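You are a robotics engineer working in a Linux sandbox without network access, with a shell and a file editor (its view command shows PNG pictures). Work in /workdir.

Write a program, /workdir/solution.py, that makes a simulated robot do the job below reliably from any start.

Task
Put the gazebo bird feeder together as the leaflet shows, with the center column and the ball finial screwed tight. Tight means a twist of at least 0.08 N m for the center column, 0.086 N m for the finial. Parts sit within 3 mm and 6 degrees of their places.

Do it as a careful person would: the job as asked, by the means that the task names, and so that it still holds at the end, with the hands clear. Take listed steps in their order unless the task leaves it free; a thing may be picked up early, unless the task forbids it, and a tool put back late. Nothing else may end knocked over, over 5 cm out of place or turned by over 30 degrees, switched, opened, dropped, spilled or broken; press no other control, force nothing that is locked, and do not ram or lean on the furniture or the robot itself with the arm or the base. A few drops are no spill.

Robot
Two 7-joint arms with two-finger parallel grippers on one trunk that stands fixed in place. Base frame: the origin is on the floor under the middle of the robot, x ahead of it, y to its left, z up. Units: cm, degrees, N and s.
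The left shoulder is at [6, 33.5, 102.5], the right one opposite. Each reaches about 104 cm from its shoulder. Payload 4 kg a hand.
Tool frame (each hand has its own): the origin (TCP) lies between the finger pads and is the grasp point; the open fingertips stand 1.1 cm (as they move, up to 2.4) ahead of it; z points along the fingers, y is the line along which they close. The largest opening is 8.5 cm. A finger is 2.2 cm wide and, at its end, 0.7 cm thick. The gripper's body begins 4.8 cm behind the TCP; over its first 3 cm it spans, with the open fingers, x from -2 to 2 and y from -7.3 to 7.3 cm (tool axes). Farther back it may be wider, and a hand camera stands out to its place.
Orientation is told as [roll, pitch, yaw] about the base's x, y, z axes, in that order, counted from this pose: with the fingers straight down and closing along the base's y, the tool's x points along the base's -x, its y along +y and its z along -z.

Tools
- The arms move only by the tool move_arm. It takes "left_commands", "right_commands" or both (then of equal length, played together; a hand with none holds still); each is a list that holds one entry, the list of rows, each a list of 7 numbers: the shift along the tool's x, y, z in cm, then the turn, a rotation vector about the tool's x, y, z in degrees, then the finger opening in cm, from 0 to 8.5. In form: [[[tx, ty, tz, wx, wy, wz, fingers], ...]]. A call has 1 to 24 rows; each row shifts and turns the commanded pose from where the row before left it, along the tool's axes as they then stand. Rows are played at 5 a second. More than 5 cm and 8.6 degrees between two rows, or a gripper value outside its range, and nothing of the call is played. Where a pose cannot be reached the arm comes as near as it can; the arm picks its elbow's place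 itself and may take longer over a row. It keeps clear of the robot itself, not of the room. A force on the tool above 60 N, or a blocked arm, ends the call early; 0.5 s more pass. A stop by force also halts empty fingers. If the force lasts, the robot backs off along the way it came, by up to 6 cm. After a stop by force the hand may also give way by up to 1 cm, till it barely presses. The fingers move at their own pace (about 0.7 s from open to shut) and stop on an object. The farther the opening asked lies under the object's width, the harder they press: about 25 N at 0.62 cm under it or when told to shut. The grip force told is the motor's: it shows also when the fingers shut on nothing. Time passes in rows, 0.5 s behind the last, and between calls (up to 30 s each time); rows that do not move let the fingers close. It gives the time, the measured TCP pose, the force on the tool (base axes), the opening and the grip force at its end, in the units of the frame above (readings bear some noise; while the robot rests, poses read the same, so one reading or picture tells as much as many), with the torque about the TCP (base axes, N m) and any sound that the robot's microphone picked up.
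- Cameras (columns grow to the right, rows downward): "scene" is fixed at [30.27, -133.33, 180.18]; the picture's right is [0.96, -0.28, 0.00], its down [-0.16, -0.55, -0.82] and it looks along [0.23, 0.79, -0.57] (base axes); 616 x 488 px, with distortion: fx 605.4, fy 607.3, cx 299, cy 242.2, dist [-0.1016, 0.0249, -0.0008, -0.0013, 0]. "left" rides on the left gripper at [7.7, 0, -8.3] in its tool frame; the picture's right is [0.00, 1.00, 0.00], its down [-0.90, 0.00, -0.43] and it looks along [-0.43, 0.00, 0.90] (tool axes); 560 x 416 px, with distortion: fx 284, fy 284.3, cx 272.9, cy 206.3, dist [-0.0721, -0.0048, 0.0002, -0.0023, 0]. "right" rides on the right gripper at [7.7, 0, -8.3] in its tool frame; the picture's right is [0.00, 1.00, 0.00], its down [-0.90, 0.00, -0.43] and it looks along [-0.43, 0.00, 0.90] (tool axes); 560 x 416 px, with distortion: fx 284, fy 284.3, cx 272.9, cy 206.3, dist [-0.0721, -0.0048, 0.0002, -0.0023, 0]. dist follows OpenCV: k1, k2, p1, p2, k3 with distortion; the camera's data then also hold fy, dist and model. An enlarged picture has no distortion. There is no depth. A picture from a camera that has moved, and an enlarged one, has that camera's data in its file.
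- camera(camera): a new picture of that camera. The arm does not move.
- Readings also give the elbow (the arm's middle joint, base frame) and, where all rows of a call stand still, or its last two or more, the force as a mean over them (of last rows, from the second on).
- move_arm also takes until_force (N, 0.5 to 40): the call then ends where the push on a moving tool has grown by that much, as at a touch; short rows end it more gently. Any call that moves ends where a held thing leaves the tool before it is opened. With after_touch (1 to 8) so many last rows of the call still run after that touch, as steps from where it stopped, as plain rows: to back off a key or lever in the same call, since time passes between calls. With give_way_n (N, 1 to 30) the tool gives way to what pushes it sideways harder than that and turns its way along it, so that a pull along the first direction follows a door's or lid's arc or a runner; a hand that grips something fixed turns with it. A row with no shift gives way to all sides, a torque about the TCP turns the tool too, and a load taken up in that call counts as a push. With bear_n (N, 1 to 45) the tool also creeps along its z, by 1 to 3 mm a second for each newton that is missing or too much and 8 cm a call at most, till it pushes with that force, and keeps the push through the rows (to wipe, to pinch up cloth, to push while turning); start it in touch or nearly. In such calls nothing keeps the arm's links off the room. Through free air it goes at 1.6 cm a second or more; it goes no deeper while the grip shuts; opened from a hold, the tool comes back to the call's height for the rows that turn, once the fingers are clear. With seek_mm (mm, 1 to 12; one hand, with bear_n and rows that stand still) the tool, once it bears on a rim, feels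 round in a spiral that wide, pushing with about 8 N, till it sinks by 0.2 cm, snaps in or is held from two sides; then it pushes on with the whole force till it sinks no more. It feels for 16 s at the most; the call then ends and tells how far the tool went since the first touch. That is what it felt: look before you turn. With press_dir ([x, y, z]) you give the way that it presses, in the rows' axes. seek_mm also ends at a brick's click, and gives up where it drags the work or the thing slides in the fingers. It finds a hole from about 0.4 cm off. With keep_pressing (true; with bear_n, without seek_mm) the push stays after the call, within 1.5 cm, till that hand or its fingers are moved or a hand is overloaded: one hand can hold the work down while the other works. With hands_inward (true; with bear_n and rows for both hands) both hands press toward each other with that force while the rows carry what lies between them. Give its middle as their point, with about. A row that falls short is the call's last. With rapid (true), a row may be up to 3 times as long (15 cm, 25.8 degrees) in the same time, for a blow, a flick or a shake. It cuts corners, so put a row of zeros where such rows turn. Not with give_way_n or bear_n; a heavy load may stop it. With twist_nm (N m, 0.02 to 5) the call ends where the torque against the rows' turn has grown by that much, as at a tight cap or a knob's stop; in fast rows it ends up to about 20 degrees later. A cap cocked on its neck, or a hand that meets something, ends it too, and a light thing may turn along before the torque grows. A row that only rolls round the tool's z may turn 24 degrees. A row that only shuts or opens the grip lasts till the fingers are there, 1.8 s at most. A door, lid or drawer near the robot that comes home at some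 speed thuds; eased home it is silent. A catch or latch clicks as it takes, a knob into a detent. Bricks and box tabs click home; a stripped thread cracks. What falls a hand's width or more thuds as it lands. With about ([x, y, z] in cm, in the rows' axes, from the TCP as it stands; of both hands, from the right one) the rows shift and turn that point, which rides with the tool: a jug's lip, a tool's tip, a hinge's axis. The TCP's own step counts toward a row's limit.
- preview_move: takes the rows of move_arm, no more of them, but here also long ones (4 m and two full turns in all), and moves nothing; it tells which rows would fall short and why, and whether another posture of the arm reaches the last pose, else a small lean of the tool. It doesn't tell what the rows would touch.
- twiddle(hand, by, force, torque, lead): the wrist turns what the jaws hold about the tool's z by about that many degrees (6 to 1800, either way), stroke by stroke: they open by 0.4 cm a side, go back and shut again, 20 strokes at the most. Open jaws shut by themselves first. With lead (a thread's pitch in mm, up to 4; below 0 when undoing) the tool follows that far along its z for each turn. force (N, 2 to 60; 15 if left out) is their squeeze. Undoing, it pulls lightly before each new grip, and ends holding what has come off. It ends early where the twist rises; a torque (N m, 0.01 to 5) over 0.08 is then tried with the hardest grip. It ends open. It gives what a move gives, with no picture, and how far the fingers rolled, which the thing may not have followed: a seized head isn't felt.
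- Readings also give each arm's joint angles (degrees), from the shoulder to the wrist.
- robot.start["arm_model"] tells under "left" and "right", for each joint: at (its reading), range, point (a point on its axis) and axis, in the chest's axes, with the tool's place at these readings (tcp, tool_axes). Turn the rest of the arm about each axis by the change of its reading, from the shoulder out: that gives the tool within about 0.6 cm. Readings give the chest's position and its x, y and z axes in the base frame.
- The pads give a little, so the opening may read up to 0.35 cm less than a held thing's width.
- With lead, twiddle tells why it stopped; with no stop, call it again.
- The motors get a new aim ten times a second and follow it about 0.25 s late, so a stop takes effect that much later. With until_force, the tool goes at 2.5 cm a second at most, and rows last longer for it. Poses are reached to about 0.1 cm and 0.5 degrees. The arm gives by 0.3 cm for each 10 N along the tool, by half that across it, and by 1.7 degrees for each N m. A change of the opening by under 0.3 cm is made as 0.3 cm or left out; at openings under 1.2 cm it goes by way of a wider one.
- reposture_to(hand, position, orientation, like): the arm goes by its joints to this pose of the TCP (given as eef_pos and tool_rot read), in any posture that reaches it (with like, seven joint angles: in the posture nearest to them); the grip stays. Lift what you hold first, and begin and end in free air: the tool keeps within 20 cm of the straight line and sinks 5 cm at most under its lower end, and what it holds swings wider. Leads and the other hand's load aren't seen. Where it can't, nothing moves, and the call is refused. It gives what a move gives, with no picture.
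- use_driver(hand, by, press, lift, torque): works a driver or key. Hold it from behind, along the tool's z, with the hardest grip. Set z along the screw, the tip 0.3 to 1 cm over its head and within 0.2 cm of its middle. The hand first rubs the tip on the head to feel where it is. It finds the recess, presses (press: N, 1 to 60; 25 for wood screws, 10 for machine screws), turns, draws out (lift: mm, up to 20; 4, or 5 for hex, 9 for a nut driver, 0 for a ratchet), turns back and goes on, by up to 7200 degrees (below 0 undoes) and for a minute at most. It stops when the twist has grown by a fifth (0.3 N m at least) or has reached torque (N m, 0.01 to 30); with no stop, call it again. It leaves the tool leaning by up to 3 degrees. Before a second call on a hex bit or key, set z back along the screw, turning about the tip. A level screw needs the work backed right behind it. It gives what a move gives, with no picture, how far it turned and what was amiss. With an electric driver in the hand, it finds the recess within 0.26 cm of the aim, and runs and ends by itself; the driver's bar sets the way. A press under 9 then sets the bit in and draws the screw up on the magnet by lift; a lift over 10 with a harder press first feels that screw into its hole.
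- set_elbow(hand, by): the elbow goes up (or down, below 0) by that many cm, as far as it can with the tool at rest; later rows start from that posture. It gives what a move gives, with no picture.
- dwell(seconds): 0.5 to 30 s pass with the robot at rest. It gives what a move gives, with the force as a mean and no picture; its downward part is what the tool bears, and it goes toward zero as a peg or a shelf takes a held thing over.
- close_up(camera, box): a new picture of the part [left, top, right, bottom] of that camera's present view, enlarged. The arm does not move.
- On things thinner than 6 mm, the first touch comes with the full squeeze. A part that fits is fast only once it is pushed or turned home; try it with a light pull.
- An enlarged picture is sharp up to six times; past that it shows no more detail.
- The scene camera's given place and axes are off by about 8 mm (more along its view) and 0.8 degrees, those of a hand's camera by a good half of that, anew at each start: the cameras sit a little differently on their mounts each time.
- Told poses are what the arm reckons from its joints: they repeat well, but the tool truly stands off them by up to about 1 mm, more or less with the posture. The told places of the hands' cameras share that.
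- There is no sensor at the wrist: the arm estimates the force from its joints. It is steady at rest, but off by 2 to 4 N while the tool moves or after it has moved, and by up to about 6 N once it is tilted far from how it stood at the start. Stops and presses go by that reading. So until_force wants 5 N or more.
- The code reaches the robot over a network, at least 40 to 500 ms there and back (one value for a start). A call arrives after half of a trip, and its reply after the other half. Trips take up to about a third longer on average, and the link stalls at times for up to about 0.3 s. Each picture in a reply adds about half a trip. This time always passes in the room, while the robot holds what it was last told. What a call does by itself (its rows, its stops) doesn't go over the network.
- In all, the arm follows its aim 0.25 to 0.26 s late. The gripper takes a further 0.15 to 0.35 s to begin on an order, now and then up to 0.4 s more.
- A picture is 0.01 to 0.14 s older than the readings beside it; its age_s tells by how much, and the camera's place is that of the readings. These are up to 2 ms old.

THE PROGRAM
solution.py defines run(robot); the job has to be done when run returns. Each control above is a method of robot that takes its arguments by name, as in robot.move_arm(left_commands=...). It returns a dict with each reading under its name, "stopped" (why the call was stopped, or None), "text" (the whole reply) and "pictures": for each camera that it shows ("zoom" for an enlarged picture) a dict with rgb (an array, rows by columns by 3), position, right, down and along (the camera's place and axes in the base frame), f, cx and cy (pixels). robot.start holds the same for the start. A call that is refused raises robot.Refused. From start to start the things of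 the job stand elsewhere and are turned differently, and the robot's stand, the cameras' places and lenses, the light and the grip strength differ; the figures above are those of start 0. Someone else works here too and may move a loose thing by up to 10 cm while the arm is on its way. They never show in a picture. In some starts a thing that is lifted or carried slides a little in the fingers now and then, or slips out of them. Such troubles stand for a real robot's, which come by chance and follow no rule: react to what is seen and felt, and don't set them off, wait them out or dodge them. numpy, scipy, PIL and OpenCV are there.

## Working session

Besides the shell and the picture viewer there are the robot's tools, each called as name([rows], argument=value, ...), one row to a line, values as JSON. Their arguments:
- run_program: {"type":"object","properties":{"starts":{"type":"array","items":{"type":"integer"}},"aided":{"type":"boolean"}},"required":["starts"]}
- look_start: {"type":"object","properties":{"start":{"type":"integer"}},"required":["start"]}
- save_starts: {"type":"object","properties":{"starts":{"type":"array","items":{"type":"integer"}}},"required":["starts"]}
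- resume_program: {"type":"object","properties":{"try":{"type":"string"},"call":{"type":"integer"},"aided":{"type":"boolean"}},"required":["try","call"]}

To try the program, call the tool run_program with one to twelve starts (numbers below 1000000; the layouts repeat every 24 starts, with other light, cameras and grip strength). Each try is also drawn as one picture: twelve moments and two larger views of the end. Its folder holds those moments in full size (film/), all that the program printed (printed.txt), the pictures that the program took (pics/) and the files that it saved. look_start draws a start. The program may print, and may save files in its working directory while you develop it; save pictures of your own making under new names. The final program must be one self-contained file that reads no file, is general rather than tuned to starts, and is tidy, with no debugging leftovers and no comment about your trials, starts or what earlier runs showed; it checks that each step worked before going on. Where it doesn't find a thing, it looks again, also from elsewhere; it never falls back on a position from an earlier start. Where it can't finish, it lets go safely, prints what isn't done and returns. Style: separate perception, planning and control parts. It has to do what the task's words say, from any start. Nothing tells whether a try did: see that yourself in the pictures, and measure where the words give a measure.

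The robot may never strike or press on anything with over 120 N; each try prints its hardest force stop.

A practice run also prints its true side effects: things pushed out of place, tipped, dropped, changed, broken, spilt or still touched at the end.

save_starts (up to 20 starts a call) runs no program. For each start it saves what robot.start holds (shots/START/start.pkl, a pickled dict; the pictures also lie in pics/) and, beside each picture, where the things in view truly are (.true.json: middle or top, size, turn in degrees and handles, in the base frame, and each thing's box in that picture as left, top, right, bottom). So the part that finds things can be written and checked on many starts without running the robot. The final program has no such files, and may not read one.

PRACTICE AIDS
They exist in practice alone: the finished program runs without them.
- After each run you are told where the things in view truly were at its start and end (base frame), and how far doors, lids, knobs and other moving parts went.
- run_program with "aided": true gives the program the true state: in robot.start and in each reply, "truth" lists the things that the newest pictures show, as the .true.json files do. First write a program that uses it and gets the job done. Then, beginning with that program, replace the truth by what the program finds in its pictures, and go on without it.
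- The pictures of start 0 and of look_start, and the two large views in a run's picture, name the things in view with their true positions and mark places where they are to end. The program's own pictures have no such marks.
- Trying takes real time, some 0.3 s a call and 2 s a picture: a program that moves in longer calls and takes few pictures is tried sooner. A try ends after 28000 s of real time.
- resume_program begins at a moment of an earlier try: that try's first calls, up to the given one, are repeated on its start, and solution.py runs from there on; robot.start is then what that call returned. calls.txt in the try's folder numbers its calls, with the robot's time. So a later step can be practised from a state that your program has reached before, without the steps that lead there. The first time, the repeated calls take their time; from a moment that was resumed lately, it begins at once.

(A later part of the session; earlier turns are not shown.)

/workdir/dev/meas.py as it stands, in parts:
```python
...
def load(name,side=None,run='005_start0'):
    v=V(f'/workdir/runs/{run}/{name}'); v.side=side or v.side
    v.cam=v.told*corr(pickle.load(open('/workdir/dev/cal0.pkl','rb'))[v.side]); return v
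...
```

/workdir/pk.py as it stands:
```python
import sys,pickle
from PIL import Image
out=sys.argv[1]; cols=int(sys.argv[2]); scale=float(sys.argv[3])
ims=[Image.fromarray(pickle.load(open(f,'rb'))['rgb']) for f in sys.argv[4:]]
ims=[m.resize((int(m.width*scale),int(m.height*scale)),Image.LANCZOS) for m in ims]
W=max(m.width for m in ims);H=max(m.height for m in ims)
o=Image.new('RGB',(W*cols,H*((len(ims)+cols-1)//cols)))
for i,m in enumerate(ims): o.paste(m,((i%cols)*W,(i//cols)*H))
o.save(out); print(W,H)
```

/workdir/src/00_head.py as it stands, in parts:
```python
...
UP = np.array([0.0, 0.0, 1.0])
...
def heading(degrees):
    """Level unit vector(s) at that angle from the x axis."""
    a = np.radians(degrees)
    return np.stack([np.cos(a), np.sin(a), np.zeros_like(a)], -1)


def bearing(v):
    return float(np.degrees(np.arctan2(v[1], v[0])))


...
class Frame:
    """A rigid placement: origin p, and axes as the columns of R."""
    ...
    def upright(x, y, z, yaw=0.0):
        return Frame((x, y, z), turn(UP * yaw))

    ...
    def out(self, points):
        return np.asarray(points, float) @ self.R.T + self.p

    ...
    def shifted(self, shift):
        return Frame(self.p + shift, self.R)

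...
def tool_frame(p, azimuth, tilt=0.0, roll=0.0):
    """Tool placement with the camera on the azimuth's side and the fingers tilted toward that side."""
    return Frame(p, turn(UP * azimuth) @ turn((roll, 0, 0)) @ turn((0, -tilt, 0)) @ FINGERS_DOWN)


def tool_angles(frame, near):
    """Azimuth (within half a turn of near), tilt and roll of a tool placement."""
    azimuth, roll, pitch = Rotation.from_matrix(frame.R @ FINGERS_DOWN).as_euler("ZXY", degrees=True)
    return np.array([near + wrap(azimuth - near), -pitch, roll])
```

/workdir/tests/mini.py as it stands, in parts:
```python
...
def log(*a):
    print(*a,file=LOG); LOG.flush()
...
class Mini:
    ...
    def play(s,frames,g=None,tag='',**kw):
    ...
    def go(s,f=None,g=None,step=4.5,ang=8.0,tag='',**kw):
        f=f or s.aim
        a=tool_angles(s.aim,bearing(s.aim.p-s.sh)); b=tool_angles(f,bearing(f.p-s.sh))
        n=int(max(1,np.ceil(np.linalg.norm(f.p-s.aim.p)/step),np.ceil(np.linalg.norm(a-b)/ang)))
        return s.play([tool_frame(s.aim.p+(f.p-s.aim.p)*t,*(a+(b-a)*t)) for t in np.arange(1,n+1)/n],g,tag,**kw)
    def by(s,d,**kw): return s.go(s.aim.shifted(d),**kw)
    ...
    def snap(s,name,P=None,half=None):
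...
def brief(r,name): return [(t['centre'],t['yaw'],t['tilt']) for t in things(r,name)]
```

```bash
cd /workdir; P=$(ls -d runs/* | tail -1); echo $P; sed 's/err.*F/F/; s/q \[[^]]*\]//' $P/log.txt
```

```text
runs/009_start0
 l [66.73  3.78 93.32] [40.3  0.2  0.1] F [-0.9, 0.0, -0.1] T [0.0, 0.04, 0.02] g 2.48 0.1  None 196.7 
 r [66.42 -4.87 83.21] [64.7 35.3  0. ] F [-0.2, -1.5, 0.0] T [0.18, 0.25, -0.05] g 0.0 13.3  None 199.5 
 r [66.41 -4.9  79.42] [64.7 35.3  0. ] F [0.8, -1.0, 1.1] T [-0.01, 0.42, 0.03] g 0.0 14.2  None 200.4 
 r [66.47 -4.91 79.07] [64.8 35.8 -0.3] F [-7.3, -7.5, 25.0] T [0.13, 0.5, -0.1] g 0.0 14.3  None 202.6 
free back
 l [66.74  3.83 93.36] [44.2 -0.1 -0.2] F [0.6, 1.1, 0.3] T [-0.13, 0.2, 0.03] g 2.48 0.1  None 204.0 
 l [66.72  3.77 93.37] [48.4 -0.  -0.2] F [1.1, 1.0, -1.2] T [-0.08, 0.22, -0.1] g 2.48 0.1  None 205.5 
 l [66.67  3.77 93.29] [52.1 -0.  -0.3] F [0.7, 0.5, -0.2] T [-0.02, 0.3, 0.02] g 2.48 0.1  None 206.9 
 l [66.77  3.83 93.35] [52.   0.1 -0.3] F [1.8, 0.5, 0.7] T [-0.1, 0.27, 0.0] g 1.55 24.7  None 209.1 
undo
 l [66.75  3.81 93.35] [54.9  0.2 -0.2] F [1.5, 0.6, 1.6] T [-0.06, 0.18, -0.12] g 1.55 24.9  None 210.3 
 l [66.75  3.79 93.35] [58.   0.1 -0.1] F [1.3, 0.2, 0.8] T [0.03, 0.01, -0.09] g 1.55 25.0  None 211.5 
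 l [66.75  3.79 93.35] [61.2  0.2 -0.2] F [1.3, 0.6, 0.1] T [0.04, -0.01, -0.12] g 1.55 24.8  None 212.7 
 l [66.74  3.8  93.35] [63.9  0.2 -0.2] F [1.0, -0.8, -0.2] T [0.06, -0.1, -0.07] g 1.55 24.7  None 213.8 
 l [66.76  3.78 93.35] [67.1  0.2 -0.1] F [-1.2, 0.3, 2.3] T [0.17, -0.05, -0.12] g 1.55 24.5  None 215.0 
 l [66.74  3.79 93.35] [69.9  0.2 -0.2] F [0.8, 1.1, 2.3] T [0.02, 0.08, -0.1] g 1.55 25.1  None 216.2 
 l [66.76  3.78 93.35] [73.1  0.2 -0.2] F [-0.6, 1.9, 2.5] T [-0.03, 0.05, -0.05] g 1.55 24.8  None 217.4 
 l [66.76  3.78 93.35] [75.9  0.2 -0.2] F [-0.2, 1.7, 2.6] T [-0.03, 0.1, -0.07] g 1.55 24.4  None 218.6 
 l [66.76  3.79 93.37] [116.    0.1  -0.2] F [1.2, 1.0, 3.4] T [0.0, 0.26, 0.13] g 1.55 24.5  None 220.2 
redo
 l [66.74  3.79 93.36] [96.5  0.1 -0.3] F [1.6, 0.0, 2.4] T [0.09, 0.14, 0.03] g 1.55 24.4  None 221.8 
 l [66.76  3.79 93.36] [91.3  0.1 -0.3] F [-0.5, 0.6, 3.3] T [0.02, 0.04, -0.01] g 1.55 24.9  None 223.0 
 l [66.75  3.78 93.36] [86.4  0.1 -0.3] F [1.2, 1.2, 3.3] T [0.03, 0.27, 0.05] g 1.55 25.1  None 224.2 
 l [66.74  3.79 93.36] [81.3  0.1 -0.3] F [1.8, -0.5, 3.3] T [0.09, 0.19, 0.05] g 1.55 25.2  None 225.4 
 l [66.75  3.79 93.35] [76.5  0.2 -0.1] F [1.2, -0.4, 3.5] T [0.08, 0.03, 0.16] g 1.55 25.0  None 226.6 
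 l [66.76  3.79 93.35] [71.5  0.2 -0.1] F [-0.3, -0.6, 3.8] T [0.18, 0.08, 0.22] g 1.55 24.7  None 227.8 
 l [66.76  3.78 93.35] [66.4  0.2 -0.1] F [0.0, 0.4, 3.6] T [-0.01, 0.13, 0.22] g 1.55 24.7  None 229.0 
 l [66.75  3.8  93.34] [61.3  0.2 -0.2] F [1.0, -0.3, 2.9] T [-0.26, -0.02, 0.18] g 1.55 24.6  None 230.2 
 l [66.77  3.79 93.34] [56.4  0.3 -0.1] F [-0.4, 1.1, 1.3] T [-0.09, 0.07, 0.21] g 1.55 24.8  None 231.4 
 l [66.75  3.81 93.34] [51.5  0.1 -0.2] F [1.7, 0.8, 0.5] T [0.07, 0.08, 0.18] g 1.55 24.7  None 232.6 
 l [66.75  3.81 93.34] [46.3  0.1 -0.2] F [0.3, -1.6, 0.4] T [0.23, -0.06, 0.26] g 1.59 24.3  None 233.8 
 l [66.78  3.81 93.33] [41.2  0.1  0.1] F [1.8, 0.3, -0.6] T [0.07, -0.2, 0.11] g 1.59 25.1  None 235.0 
 l [66.76  3.76 93.36] [36.4  0.2  0. ] F [-1.3, 0.4, 1.1] T [0.09, -0.18, 0.07] g 1.59 25.0  None 236.2 
 l [66.75  3.78 93.36] [31.4  0.4  0. ] F [-0.2, -0.6, 1.3] T [0.15, -0.17, 0.2] g 1.55 24.3  None 237.4 
 l [66.76  3.78 93.35] [26.4  0.1 -0.1] F [-1.1, -1.2, 2.5] T [0.27, -0.14, 0.23] g 1.59 24.7  None 238.7 
 l [66.77  3.77 93.35] [21.4  0.2  0. ] F [-1.5, 1.0, 1.0] T [-0.04, -0.01, 0.17] g 1.59 25.4  None 239.8 
 l [66.72  3.77 93.35] [16.2  0.2  0.1] F [0.3, 0.5, -0.1] T [-0.04, 0.17, 0.15] g 1.59 24.9  None 241.1 
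 l [66.75  3.79 93.37] [106.   -0.   -0.2] F [0.4, 0.6, 0.4] T [0.04, -0.12, 0.01] g 1.55 25.1  None 243.6 
tw0.3 l [66.79  3.77 93.32] [-94.2   0.1   0.2] F [-0.9, 1.2, -0.2] T [-0.13, 0.04, 0.05] g 2.48 0.0  None 253.1 {'fingers rolled': 200.0, 'strokes': 2}
base [([66.8, 3.8, 75.3], 121.0, 0)]
tw0.5 l [66.77  3.83 93.35] [-113.8   -0.1    0.2] F [0.8, 0.2, -0.6] T [0.02, 0.19, 0.01] g 2.48 0.0  None 273.5 {'fingers rolled': 200.0, 'strokes': 3}
base [([66.8, 3.8, 75.3], 121.0, 0)]
tw0.8 l [66.64  3.49 93.38] [-133.2   -0.1   -0.1] F [-0.2, 0.9, 0.6] T [0.02, 0.09, 0.09] g 2.44 0.0  None 293.4 {'fingers rolled': 200.0, 'strokes': 2}
base [([66.8, 3.8, 75.3], 121.0, 0)]
tw1.3 l [67.04  3.95 93.45] [-153.1   -0.1    0.1] F [0.2, -0.4, 0.5] T [0.18, 0.13, -0.01] g 2.48 0.1  None 313.3 {'fingers rolled': 200.0, 'strokes': 2}
base [([66.8, 3.8, 75.3], 121.0, 0)]
```

```bash
cd /workdir
cat > tests/t6.py <<'EOF'
def run(robot):
    L,R=Mini(robot,'left'),Mini(robot,'right')
    def tr(*ns):
        r=robot.camera(camera='scene')
        for n in ns: log(n,[b for b in brief(r,n) if np.hypot(b[0][0]-66.8,b[0][1]-3.8)<9])
    B=np.array([66.8,3.8,0]); yaw=121
    def down(A,z,step=.3):
        while A.aim.p[2]>z+.01:
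            A.by((0,0,-step),until_force=8)
            if A.r['stopped'] or A.r[A.side+'_contact_force'][2]>8: break
    L.go(g=5); L.by((0,0,8)); L.go(tool_frame((58,15,103),-25,0))
    L.go(tool_frame((74.1,13.8,103),-60,62),g=8.5)
    f=tool_frame((74.1,13.8,82.2),-60,62); L.go(f.shifted(UP*6)); L.go(f,until_force=10); L.go(g=5.0); L.by((0,0,24))
    L.go(tool_frame(B+UP*106.2,-60,62)); L.go(tool_frame(B+UP*85.4,-60,62),until_force=10); L.snap('p'); R.snap('p',B+UP*82,10)
    log('tube'); down(L,83.0); L.go(g=8.5); L.by(-L.aim.R[:,2]*7); tr('base','tube')
    L.go(tool_frame((55,25,105),-60,0))
    # railing
    RK=Frame.upright(57.72,-16.86,74,-86.2)
    R.go(tool_frame((55,-15,95),60,20),g=2.4)
    f=tool_frame(RK.out((-6.2+1.0,-2.2,6.2)),93.8,32); R.go(f.shifted(UP*5)); R.go(f,until_force=10); R.go(g=0); R.by((0,0,3),step=.5); R.by((0,0,6))
    a=yaw+90
    f=tool_frame(B+6.235*heading(a)-1.0*heading(a-90)+UP*80.8,a-90,32)
    R.go(f.shifted(UP*8)); R.go(f.shifted(UP*2),until_force=10); R.snap('p'); log('rail'); down(R,80.3); R.go(g=1.8); R.by(-R.aim.R[:,2]*5); tr('base','rail')
    R.go(tool_frame((52,-22,97),60,40))
    # post
    RK=Frame.upright(55.91,18.78,74,-98.3)
    f=tool_frame(RK.out((4.4,-2.1,10.0)),-8,25); L.go(f.shifted(UP*18),g=3.2);L.go(f.shifted(UP*5)); L.go(f,until_force=10); L.go(g=0); L.by((0,0,3),step=.5); L.by((0,0,6))
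    f=tool_frame(B+7.2*heading(yaw+60)+UP*84.6,-8,25)
    L.go(f.shifted(UP*8)); L.go(f.shifted(UP*2),until_force=10); L.snap('p'); R.snap('p',B+UP*80,9); log('post'); down(L,84.1); L.go(g=3.2); L.by(-L.aim.R[:,2]*5); tr('base','post')
    R.snap('p',B+UP*80,9)
EOF
cat src/00_head.py tests/mini.py tests/t6.py > solution.py
```

```text
(no output)
```

resume_program(try="007_start0", call=55, aided=true)

```text
start 0: the program ran to its end; ended at 287 s after 69 calls; force stops 0; side effects: none; picture: runs/010_start0/film.png
truly, at the start (base frame, cm): feeder base middle [74.7, -1.3, 75.3], turned 176.0 degrees; gazebo post middle [54.4, 23.5, 80.0], turned -98.0 degrees; gazebo post middle [53.8, 19.1, 80.0], turned -98.0 degrees; gazebo post middle [53.2, 14.7, 80.0], turned -98.0 degrees; shingle roof middle [73.4, 36.1, 78.7], turned -88.0 degrees; gazebo post middle [58.6, 22.9, 80.0], turned -98.0 degrees; gazebo post middle [58.0, 18.5, 80.0], turned -98.0 degrees; gazebo post middle [57.4, 14.2, 80.0], turned -98.0 degrees; eave ring middle [76.8, -27.2, 74.7], turned 37.0 degrees; seed tube middle [74.1, 13.5, 78.8], turned 118.0 degrees; gazebo railing middle [55.1, -10.7, 77.3], turned -86.0 degrees; gazebo railing middle [55.5, -16.9, 77.3], turned -86.0 degrees; gazebo railing middle [55.9, -23.1, 77.3], turned -86.0 degrees; gazebo railing middle [59.5, -10.4, 77.3], turned -86.0 degrees; gazebo railing middle [59.9, -16.6, 77.3], turned -86.0 degrees; gazebo railing middle [60.3, -22.8, 77.3], turned -86.0 degrees
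truly, at the end (base frame, cm): feeder base middle [66.8, 3.8, 75.3], turned 121.0 degrees; gazebo post middle [54.4, 23.5, 80.0], turned -98.0 degrees; gazebo post middle [53.8, 19.1, 80.0], turned -98.0 degrees; gazebo post middle [59.6, 3.6, 80.6], turned -98.0 degrees; shingle roof middle [73.4, 36.1, 78.7], turned -88.0 degrees; gazebo post middle [58.6, 22.9, 80.0], turned -98.0 degrees; gazebo post middle [58.0, 18.5, 80.0], turned -98.0 degrees; gazebo post middle [57.4, 14.2, 80.0], turned -98.0 degrees; eave ring middle [76.8, -27.2, 74.7], turned 37.0 degrees; seed tube middle [66.9, 3.8, 80.0], turned 116.0 degrees; gazebo railing middle [61.5, 0.6, 77.9], turned -59.0 degrees; gazebo railing middle [55.5, -16.9, 77.3], turned -86.0 degrees; gazebo railing middle [55.9, -23.1, 77.3], turned -86.0 degrees; gazebo railing middle [59.5, -10.4, 77.3], turned -86.0 degrees; gazebo railing middle [59.9, -16.6, 77.3], turned -86.0 degrees; gazebo railing middle [60.3, -22.8, 77.3], turned -86.0 degrees
```

```bash
cd /workdir; P=$(ls -d runs/* | tail -1); echo $P; sed 's/err.*F/F/; s/T \[[^]]*\]//' $P/log.txt | grep -A10 -E '^(tube|rail|post)$'; grep '{' $P/log.txt | cut -c1-330; python3 pk.py m1.png 3 1 $P/p_*.pkl
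```

```text
runs/010_start0
tube
 l [66.89  3.86 85.03] [-59.8  62.1   0.1] F [-2.0, 2.4, 0.6]  g 5.55 18.9 q [-26  72 -58 100  45  -6  28] None 221.4 
 l [66.88  3.84 84.8 ] [-59.8  62.1   0.1] F [-2.0, 3.1, 0.8]  g 5.55 18.6 q [-26  72 -58 100  45  -6  28] None 222.2 
 l [66.85  3.81 84.44] [-59.8  62.1   0. ] F [-3.3, 2.2, 0.8]  g 5.55 18.4 q [-26  72 -57 100  45  -7  28] None 223.0 
 l [66.86  3.79 84.23] [-59.8  62.1   0.1] F [-3.2, 2.3, 0.8]  g 5.55 18.8 q [-26  72 -57 100  45  -7  28] None 223.8 
 l [66.85  3.78 83.9 ] [-59.8  62.1   0.1] F [-2.9, 2.0, 0.8]  g 5.55 19.0 q [-26  73 -57  99  45  -7  28] None 224.6 
 l [66.87  3.8  83.56] [-59.7  62.1   0.1] F [-3.0, 1.1, 1.5]  g 5.55 19.0 q [-26  73 -57  99  45  -8  28] None 225.4 
 l [66.84  3.78 83.37] [-59.8  62.    0.1] F [-4.0, 1.5, 2.0]  g 5.55 18.5 q [-26  73 -56  99  45  -8  28] None 226.2 
 l [66.86  3.77 83.37] [-59.8  62.    0. ] F [-5.1, 2.5, 7.7]  g 5.55 18.9 q [-26  73 -57  99  45  -7  28] None 227.0 
 l [66.84  3.78 83.37] [-59.8  62.    0. ] F [-3.8, 1.6, 1.5]  g 8.51 0.1 q [-26  73 -56  99  45  -8  28] None 228.8 
 l [63.65  9.16 86.34] [-59.7  62.    0.1] F [-3.1, 1.3, 1.8]  g 8.51 0.0 q [-36  70 -61 107  47  -5  29] None 229.9 
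--
rail
 r [62.01 -0.39 82.54] [120.8  32.3  -0.2] F [0.4, -0.4, 1.0]  g 0.89 25.0 q [  0  74 -56  47  21  76  90] None 249.6 
 r [62.02 -0.37 82.33] [120.8  32.3  -0.2] F [0.0, 1.2, 0.7]  g 0.89 24.6 q [  0  74 -56  47  21  76  91] None 250.4 
 r [62.02 -0.4  82.03] [120.8  32.3  -0.2] F [1.6, 0.5, 1.9]  g 0.89 24.5 q [  0  74 -56  47  21  76  91] None 251.2 
 r [62.04 -0.42 82.  ] [120.8  32.4  -0.3] F [-0.3, -0.2, 5.6]  g 0.89 24.2 q [  0  74 -56  47  21  76  91] None 252.0 
 r [62.03 -0.4  81.41] [120.8  32.2  -0.2] F [0.6, -1.5, 0.0]  g 0.89 25.2 q [  0  75 -55  47  21  75  91] None 252.9 
 r [62.04 -0.42 81.06] [120.8  32.3  -0.2] F [0.5, 0.1, 0.0]  g 0.89 24.7 q [  0  75 -55  47  21  75  91] None 253.7 
 r [62.02 -0.4  80.8 ] [120.8  32.3  -0.2] F [1.3, 1.5, -0.3]  g 0.89 24.5 q [  0  75 -55  47  22  74  91] None 254.5 
 r [62.02 -0.39 80.8 ] [120.8  32.2  -0.2] F [0.1, 0.8, 4.5]  g 0.89 25.0 q [  0  75 -55  47  22  74  91] None 255.3 
 r [62.03 -0.39 80.8 ] [120.9  32.2  -0.2] F [-1.1, -0.2, 8.5]  g 0.93 24.9 q [  0  75 -55  47  21  75  91] None 256.1 
 r [62.02 -0.4  80.79] [120.8  32.3  -0.2] F [1.3, 1.6, -0.3]  g 1.81 0.1 q [  0  75 -55  47  21  74  91] None 257.7 
--
post
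 l [59.73  3.67 86.2 ] [-7.9 25.1  0. ] F [-0.8, -0.1, 1.2]  g 1.59 24.9 q [ 31  38  -4  94  29  28 -50] None 278.0 
 l [59.72  3.68 85.98] [-7.9 25.   0. ] F [-1.4, 0.5, 1.4]  g 1.59 24.5 q [ 32  39  -4  94  30  27 -50] None 278.8 
 l [59.66  3.66 85.64] [-7.9 25.  -0.1] F [-1.3, 0.1, 2.2]  g 1.59 24.8 q [ 32  39  -4  95  30  27 -50] None 279.6 
 l [59.66  3.67 85.28] [-7.9 25.   0. ] F [-0.2, 0.6, 1.7]  g 1.59 24.8 q [ 32  39  -3  95  30  26 -51] None 280.4 
 l [59.66  3.65 85.  ] [-7.9 25.   0. ] F [-0.2, 2.1, 1.6]  g 1.59 24.7 q [ 32  39  -3  95  30  26 -51] None 281.2 
 l [59.68  3.64 84.67] [-7.9 25.   0. ] F [-1.6, 1.5, 0.4]  g 1.59 24.9 q [ 32  40  -3  95  30  25 -51] None 282.0 
 l [59.66  3.64 84.54] [-7.9 25.1  0. ] F [-2.1, 1.5, 2.9]  g 1.59 25.1 q [ 32  40  -3  95  30  25 -51] None 282.8 
 l [59.67  3.65 84.54] [-7.9 25.  -0.1] F [-3.1, 1.5, 7.7]  g 1.59 24.9 q [ 32  40  -3  95  30  25 -51] None 283.6 
 l [59.75  3.59 84.54] [-7.9 25.2  0. ] F [-3.0, 2.6, 12.1]  g 1.59 24.9 q [ 32  40  -2  95  30  25 -51] None 284.4 
 l [59.77  3.59 84.53] [-7.9 25.   0. ] F [-1.2, 1.1, 1.5]  g 3.15 0.1 q [ 32  40  -3  95  30  26 -51] None 286.1 
560 416
```

View /workdir/m1.png

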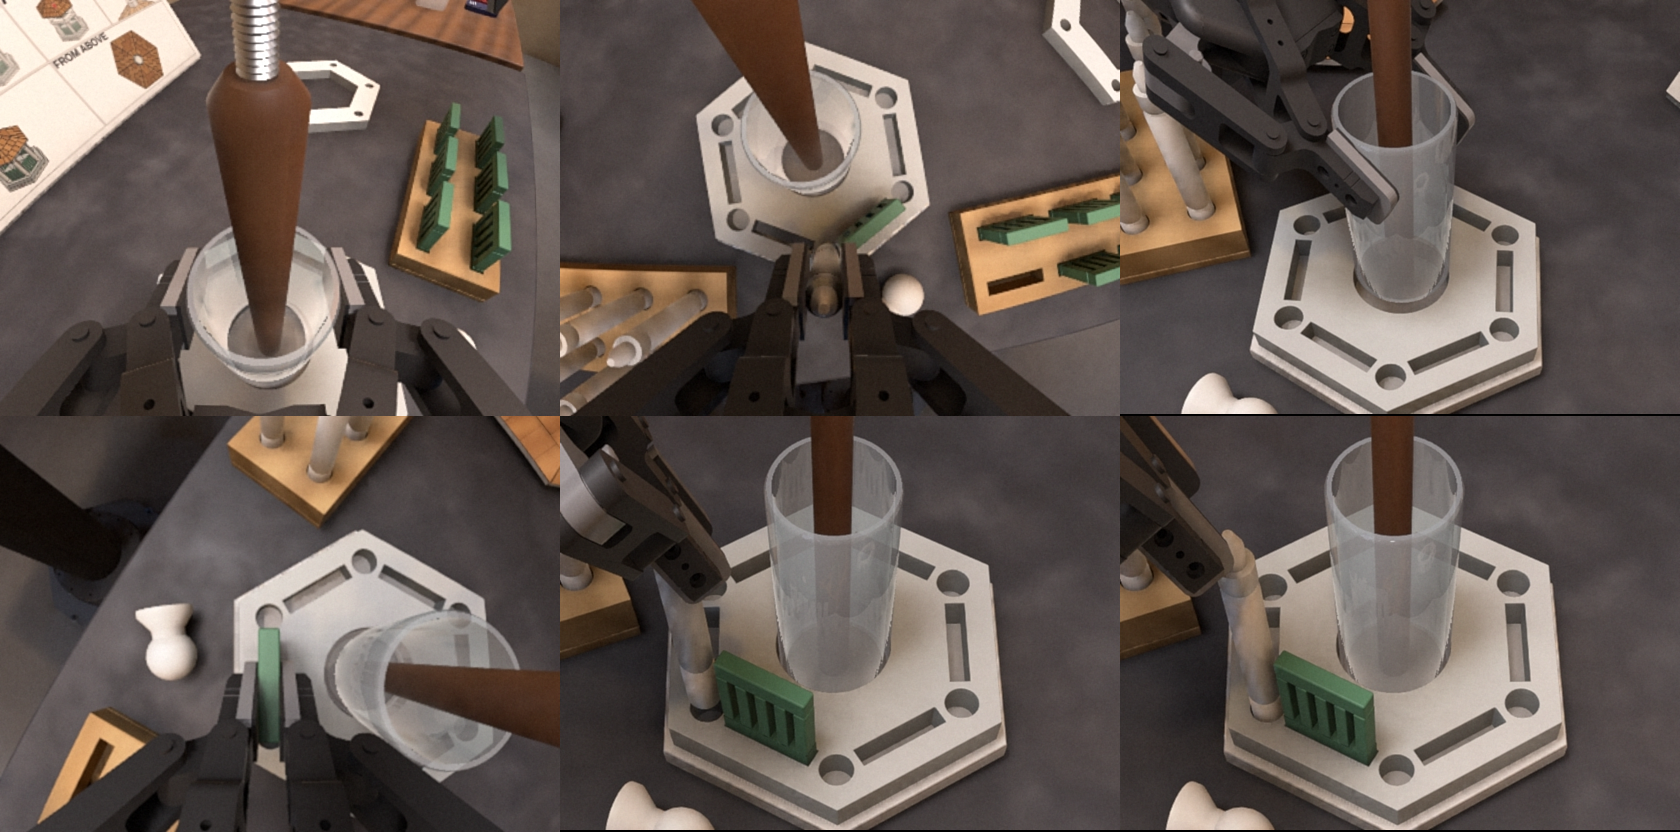

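```bash
cd /workdir
cat > tests/t7.py <<'EOF'
def run(robot):
    L,R=Mini(robot,'left'),Mini(robot,'right')
    pics=[]
    for A,s in ((L,1),(R,-1)):
        A.go(tool_frame((*A.aim.p[:2],110),180+s*8,0)) if 0 else None
    for A,s in ((L,1),(R,-1)):
        j7=A.r[A.side+'_joint angles'][6]
        a=tool_angles(A.aim,bearing(A.aim.p-A.sh)-s*j7); b=np.array([0.,25,0]); p0=A.aim.p; p1=np.array([56,s*38,112]); n=24
        A.play([tool_frame(p0+(p1-p0)*t,*(a+(b-a)*t)) for t in np.arange(1,n+1)/n])
    for A,s in ((L,1),(R,-1)):
        for p,az,tilt in [((57,8,113),0,27),((60,22,103),-130,5),((66,34,106),0,30),((62,38,103),100,10)]:
            A.go(tool_frame(np.array(p)*[1,s,1],az*s,tilt))
            r=robot.close_up(camera=A.side,box=[0,0,560,416]); log(r['text'][:30])
            pics.append(dict(r['pictures']['zoom'],side=A.side,reading={k:v for k,v in A.r.items() if k!='pictures'},truth=r.get('truth')))
    pickle.dump(dict(pics=pics,start=robot.start),open('survey.pkl','wb'))
EOF
cat src/00_head.py tests/mini.py tests/t7.py > solution.py; python3 -c "
import pickle
for i in range(12):
    s=pickle.load(open(f'shots/{i}/start.pkl','rb')); print(s['left_joint angles'],s['right_joint angles'],s['left_tool_rot'],s['pictures']['left']['cx'],s['pictures']['left']['dist'][0],s['pictures']['scene']['f'])"
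```

```text
[-1.5, 14.3, -30.9, 89.1, 7.4, 78.7, 149.9] [-20.3, 19.1, -57.7, 88.3, 16.2, 81.5, 141.5] [0.0, 0.0, 0.0] 272.9 -0.0721 605.4
[13.7, 21.1, -25.2, 76.1, 8.9, 84.7, 141.8] [-51.5, 37.2, -91.7, 92.3, 37.2, 89.1, 138.7] [0.0, 0.0, 0.0] 272.9 -0.0721 509.1
[-19.2, 29.8, -55.2, 81.6, 24.3, 81.1, 143.9] [-7.4, 16.8, -43.6, 78.9, 11.5, 88.6, 144.8] [-0.1, -0.1, 0.0] 272.9 -0.0721 458.2
[-22.6, 38.8, -69.4, 83.8, 36.4, 82.1, 132.6] [-29.9, 29.6, -66.9, 81.5, 27.1, 86.3, 144.2] [-0.1, -0.1, 0.0] 272.9 -0.0721 605.4
[-37.2, 26.0, -85.6, 85.2, 26.0, 92.2, 133.4] [-21.8, 32.8, -62.3, 81.4, 28.9, 82.9, 139.8] [-0.1, -0.1, -0.1] 272.9 -0.0721 605.4
[-10.0, 20.9, -31.0, 84.7, 10.9, 77.4, 158.4] [-10.9, 16.6, -45.6, 85.3, 11.9, 83.0, 145.2] [0.0, -0.1, -0.1] 272.9 -0.0721 490.4
[131.8, -45.6, 79.2, 93.2, 45.0, 95.4, 128.4] [11.2, 19.3, -26.0, 74.9, 8.4, 87.6, 143.7] [0.1, -0.1, -0.1] 272.9 -0.0721 462.5
[-17.8, 28.6, -53.5, 78.4, 22.7, 84.1, 145.5] [-16.6, 30.2, -54.0, 79.3, 24.3, 82.5, 143.3] [0.0, 0.0, 0.0] 272.9 -0.0721 478.7
[-34.5, 26.6, -67.3, 81.9, 24.6, 87.4, 148.4] [0.9, 18.6, -36.7, 78.5, 11.0, 86.5, 143.1] [0.1, -0.1, 0.0] 272.9 -0.0721 454.5
[2.5, 19.4, -35.7, 80.1, 11.3, 84.1, 142.2] [-36.8, 19.7, -74.6, 89.7, 19.1, 85.0, 141.4] [0.0, 0.0, -0.1] 272.9 -0.0721 456.5
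[-10.6, 20.2, -28.4, 90.3, 10.0, 72.0, 160.6] [1.3, 33.5, -37.9, 74.6, 20.2, 78.6, 141.5] [0.0, -0.1, 0.0] 272.9 -0.0721 465.9
[-9.7, 24.9, -37.9, 80.5, 15.2, 79.7, 151.7] [-6.7, 31.3, -43.1, 79.7, 21.4, 77.1, 143.1] [0.0, 0.0, 0.0] 272.9 -0.0721 580.2
```

run_program(starts=[9], aided=true)

```text
start 9: the program ran to its end; ended at 39 s after 18 calls; force stops 0; side effects: none; picture: runs/011_start9/film.png
truly, at the start (base frame, cm): feeder base middle [79.9, -5.3, 75.3], turned 178.0 degrees; gazebo post middle [56.4, 7.9, 80.0], turned -83.0 degrees; gazebo post middle [56.9, 3.5, 80.0], turned -83.0 degrees; gazebo post middle [57.5, -0.9, 80.0], turned -83.0 degrees; shingle roof middle [68.6, 32.1, 78.7], turned 72.0 degrees; gazebo post middle [60.5, 8.4, 80.0], turned -83.0 degrees; gazebo post middle [61.1, 4.0, 80.0], turned -83.0 degrees; gazebo post middle [61.7, -0.3, 80.0], turned -83.0 degrees; eave ring middle [78.8, -41.9, 74.7], turned 68.0 degrees; seed tube middle [73.7, -21.9, 78.8], turned 103.0 degrees; gazebo railing middle [58.8, -22.9, 77.3], turned -85.0 degrees; gazebo railing middle [59.3, -29.1, 77.3], turned -85.0 degrees; gazebo railing middle [59.8, -35.3, 77.3], turned -85.0 degrees; gazebo railing middle [63.2, -22.6, 77.3], turned -85.0 degrees; gazebo railing middle [63.7, -28.8, 77.3], turned -85.0 degrees; gazebo railing middle [64.2, -34.9, 77.3], turned -85.0 degrees
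truly, at the end (base frame, cm): feeder base middle [79.9, -5.3, 75.3], turned 178.0 degrees; gazebo post middle [56.4, 7.9, 80.0], turned -83.0 degrees; gazebo post middle [56.9, 3.5, 80.0], turned -83.0 degrees; gazebo post middle [57.5, -0.9, 80.0], turned -83.0 degrees; shingle roof middle [68.6, 32.1, 78.7], turned 72.0 degrees; gazebo post middle [60.5, 8.4, 80.0], turned -83.0 degrees; gazebo post middle [61.1, 4.0, 80.0], turned -83.0 degrees; gazebo post middle [61.7, -0.3, 80.0], turned -83.0 degrees; eave ring middle [78.8, -41.9, 74.7], turned 68.0 degrees; seed tube middle [73.7, -21.9, 78.8], turned 103.0 degrees; gazebo railing middle [58.8, -22.9, 77.3], turned -85.0 degrees; gazebo railing middle [59.3, -29.1, 77.3], turned -85.0 degrees; gazebo railing middle [59.8, -35.3, 77.3], turned -85.0 degrees; gazebo railing middle [63.2, -22.6, 77.3], turned -85.0 degrees; gazebo railing middle [63.7, -28.8, 77.3], turned -85.0 degrees; gazebo railing middle [64.2, -34.9, 77.3], turned -85.0 degrees
```

```bash
cd /workdir; P=$(ls -d runs/* | tail -1); echo $P; sed 's/err.* q/q/' $P/log.txt; python3 -c "
import pickle,numpy as np
from PIL import Image
d=pickle.load(open('$P/survey.pkl','rb'))['pics']
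print({k:v for k,v in d[0].items() if k in('f','cx','cy')},d[0]['rgb'].shape)
im=np.vstack([np.hstack([p['rgb'] for p in d[i:i+4]]) for i in (0,4)]); Image.fromarray(im).resize((1680,int(im.shape[0]*1680/im.shape[1]))).save('m1.png')"
```

```text
runs/011_start9
 l [ 56.02  37.98 112.1 ] [ 0.  25.3  0.1] q [-8  8  0 89 -4 58  9] None 5.4 
 r [ 56.   -37.99 112.05] [-0.2 24.9  0. ] q [-31  10 -28  88   3  58   3] None 10.7 
 l [ 57.01   7.9  113.07] [ 0.2 27.   0.4] q [ 28  19  -9  74  21  66 -41] None 12.7 
0.76 times; it has an f, cx an
 l [ 59.96  21.99 102.99] [-130.3    5.3    0.1] q [ -8  41 -38  57  19  90 107] None 16.8 
0.76 times; it has an f, cx an
 l [ 66.03  33.94 106.1 ] [-0.  30.2 -0.2] q [-6 20 -7 87  3 43 -1] None 20.8 
0.76 times; it has an f, cx an
 l [ 61.93  37.99 103.01] [100.2  10.1   0. ] q [ 10  38  21  58  -2  87 -93] None 24.1 
0.76 times; it has an f, cx an
 r [ 57.04  -7.99 112.98] [-0.2 27.   0. ] q [ 13  22 -32  74  31  69 -48] None 27.0 
0.76 times; it has an f, cx an
 r [ 59.98 -21.89 102.93] [130.    5.2   0.1] q [-14  48 -62  56  36  95  96] None 31.8 
0.76 times; it has an f, cx an
 r [ 65.97 -34.01 105.97] [ 0.  30.2  0.2] q [-24  24 -33  86  21  44 -15] None 35.8 
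0.76 times; it has an f, cx an
 r [ 62.   -37.96 102.97] [-100.2   10.     0.1] q [  -2   38   -5   57   13   88 -103] None 39.1 
0.76 times; it has an f, cx an
{'f': 217.2, 'cx': 260.2, 'cy': 204.3} (414, 560, 3)
```

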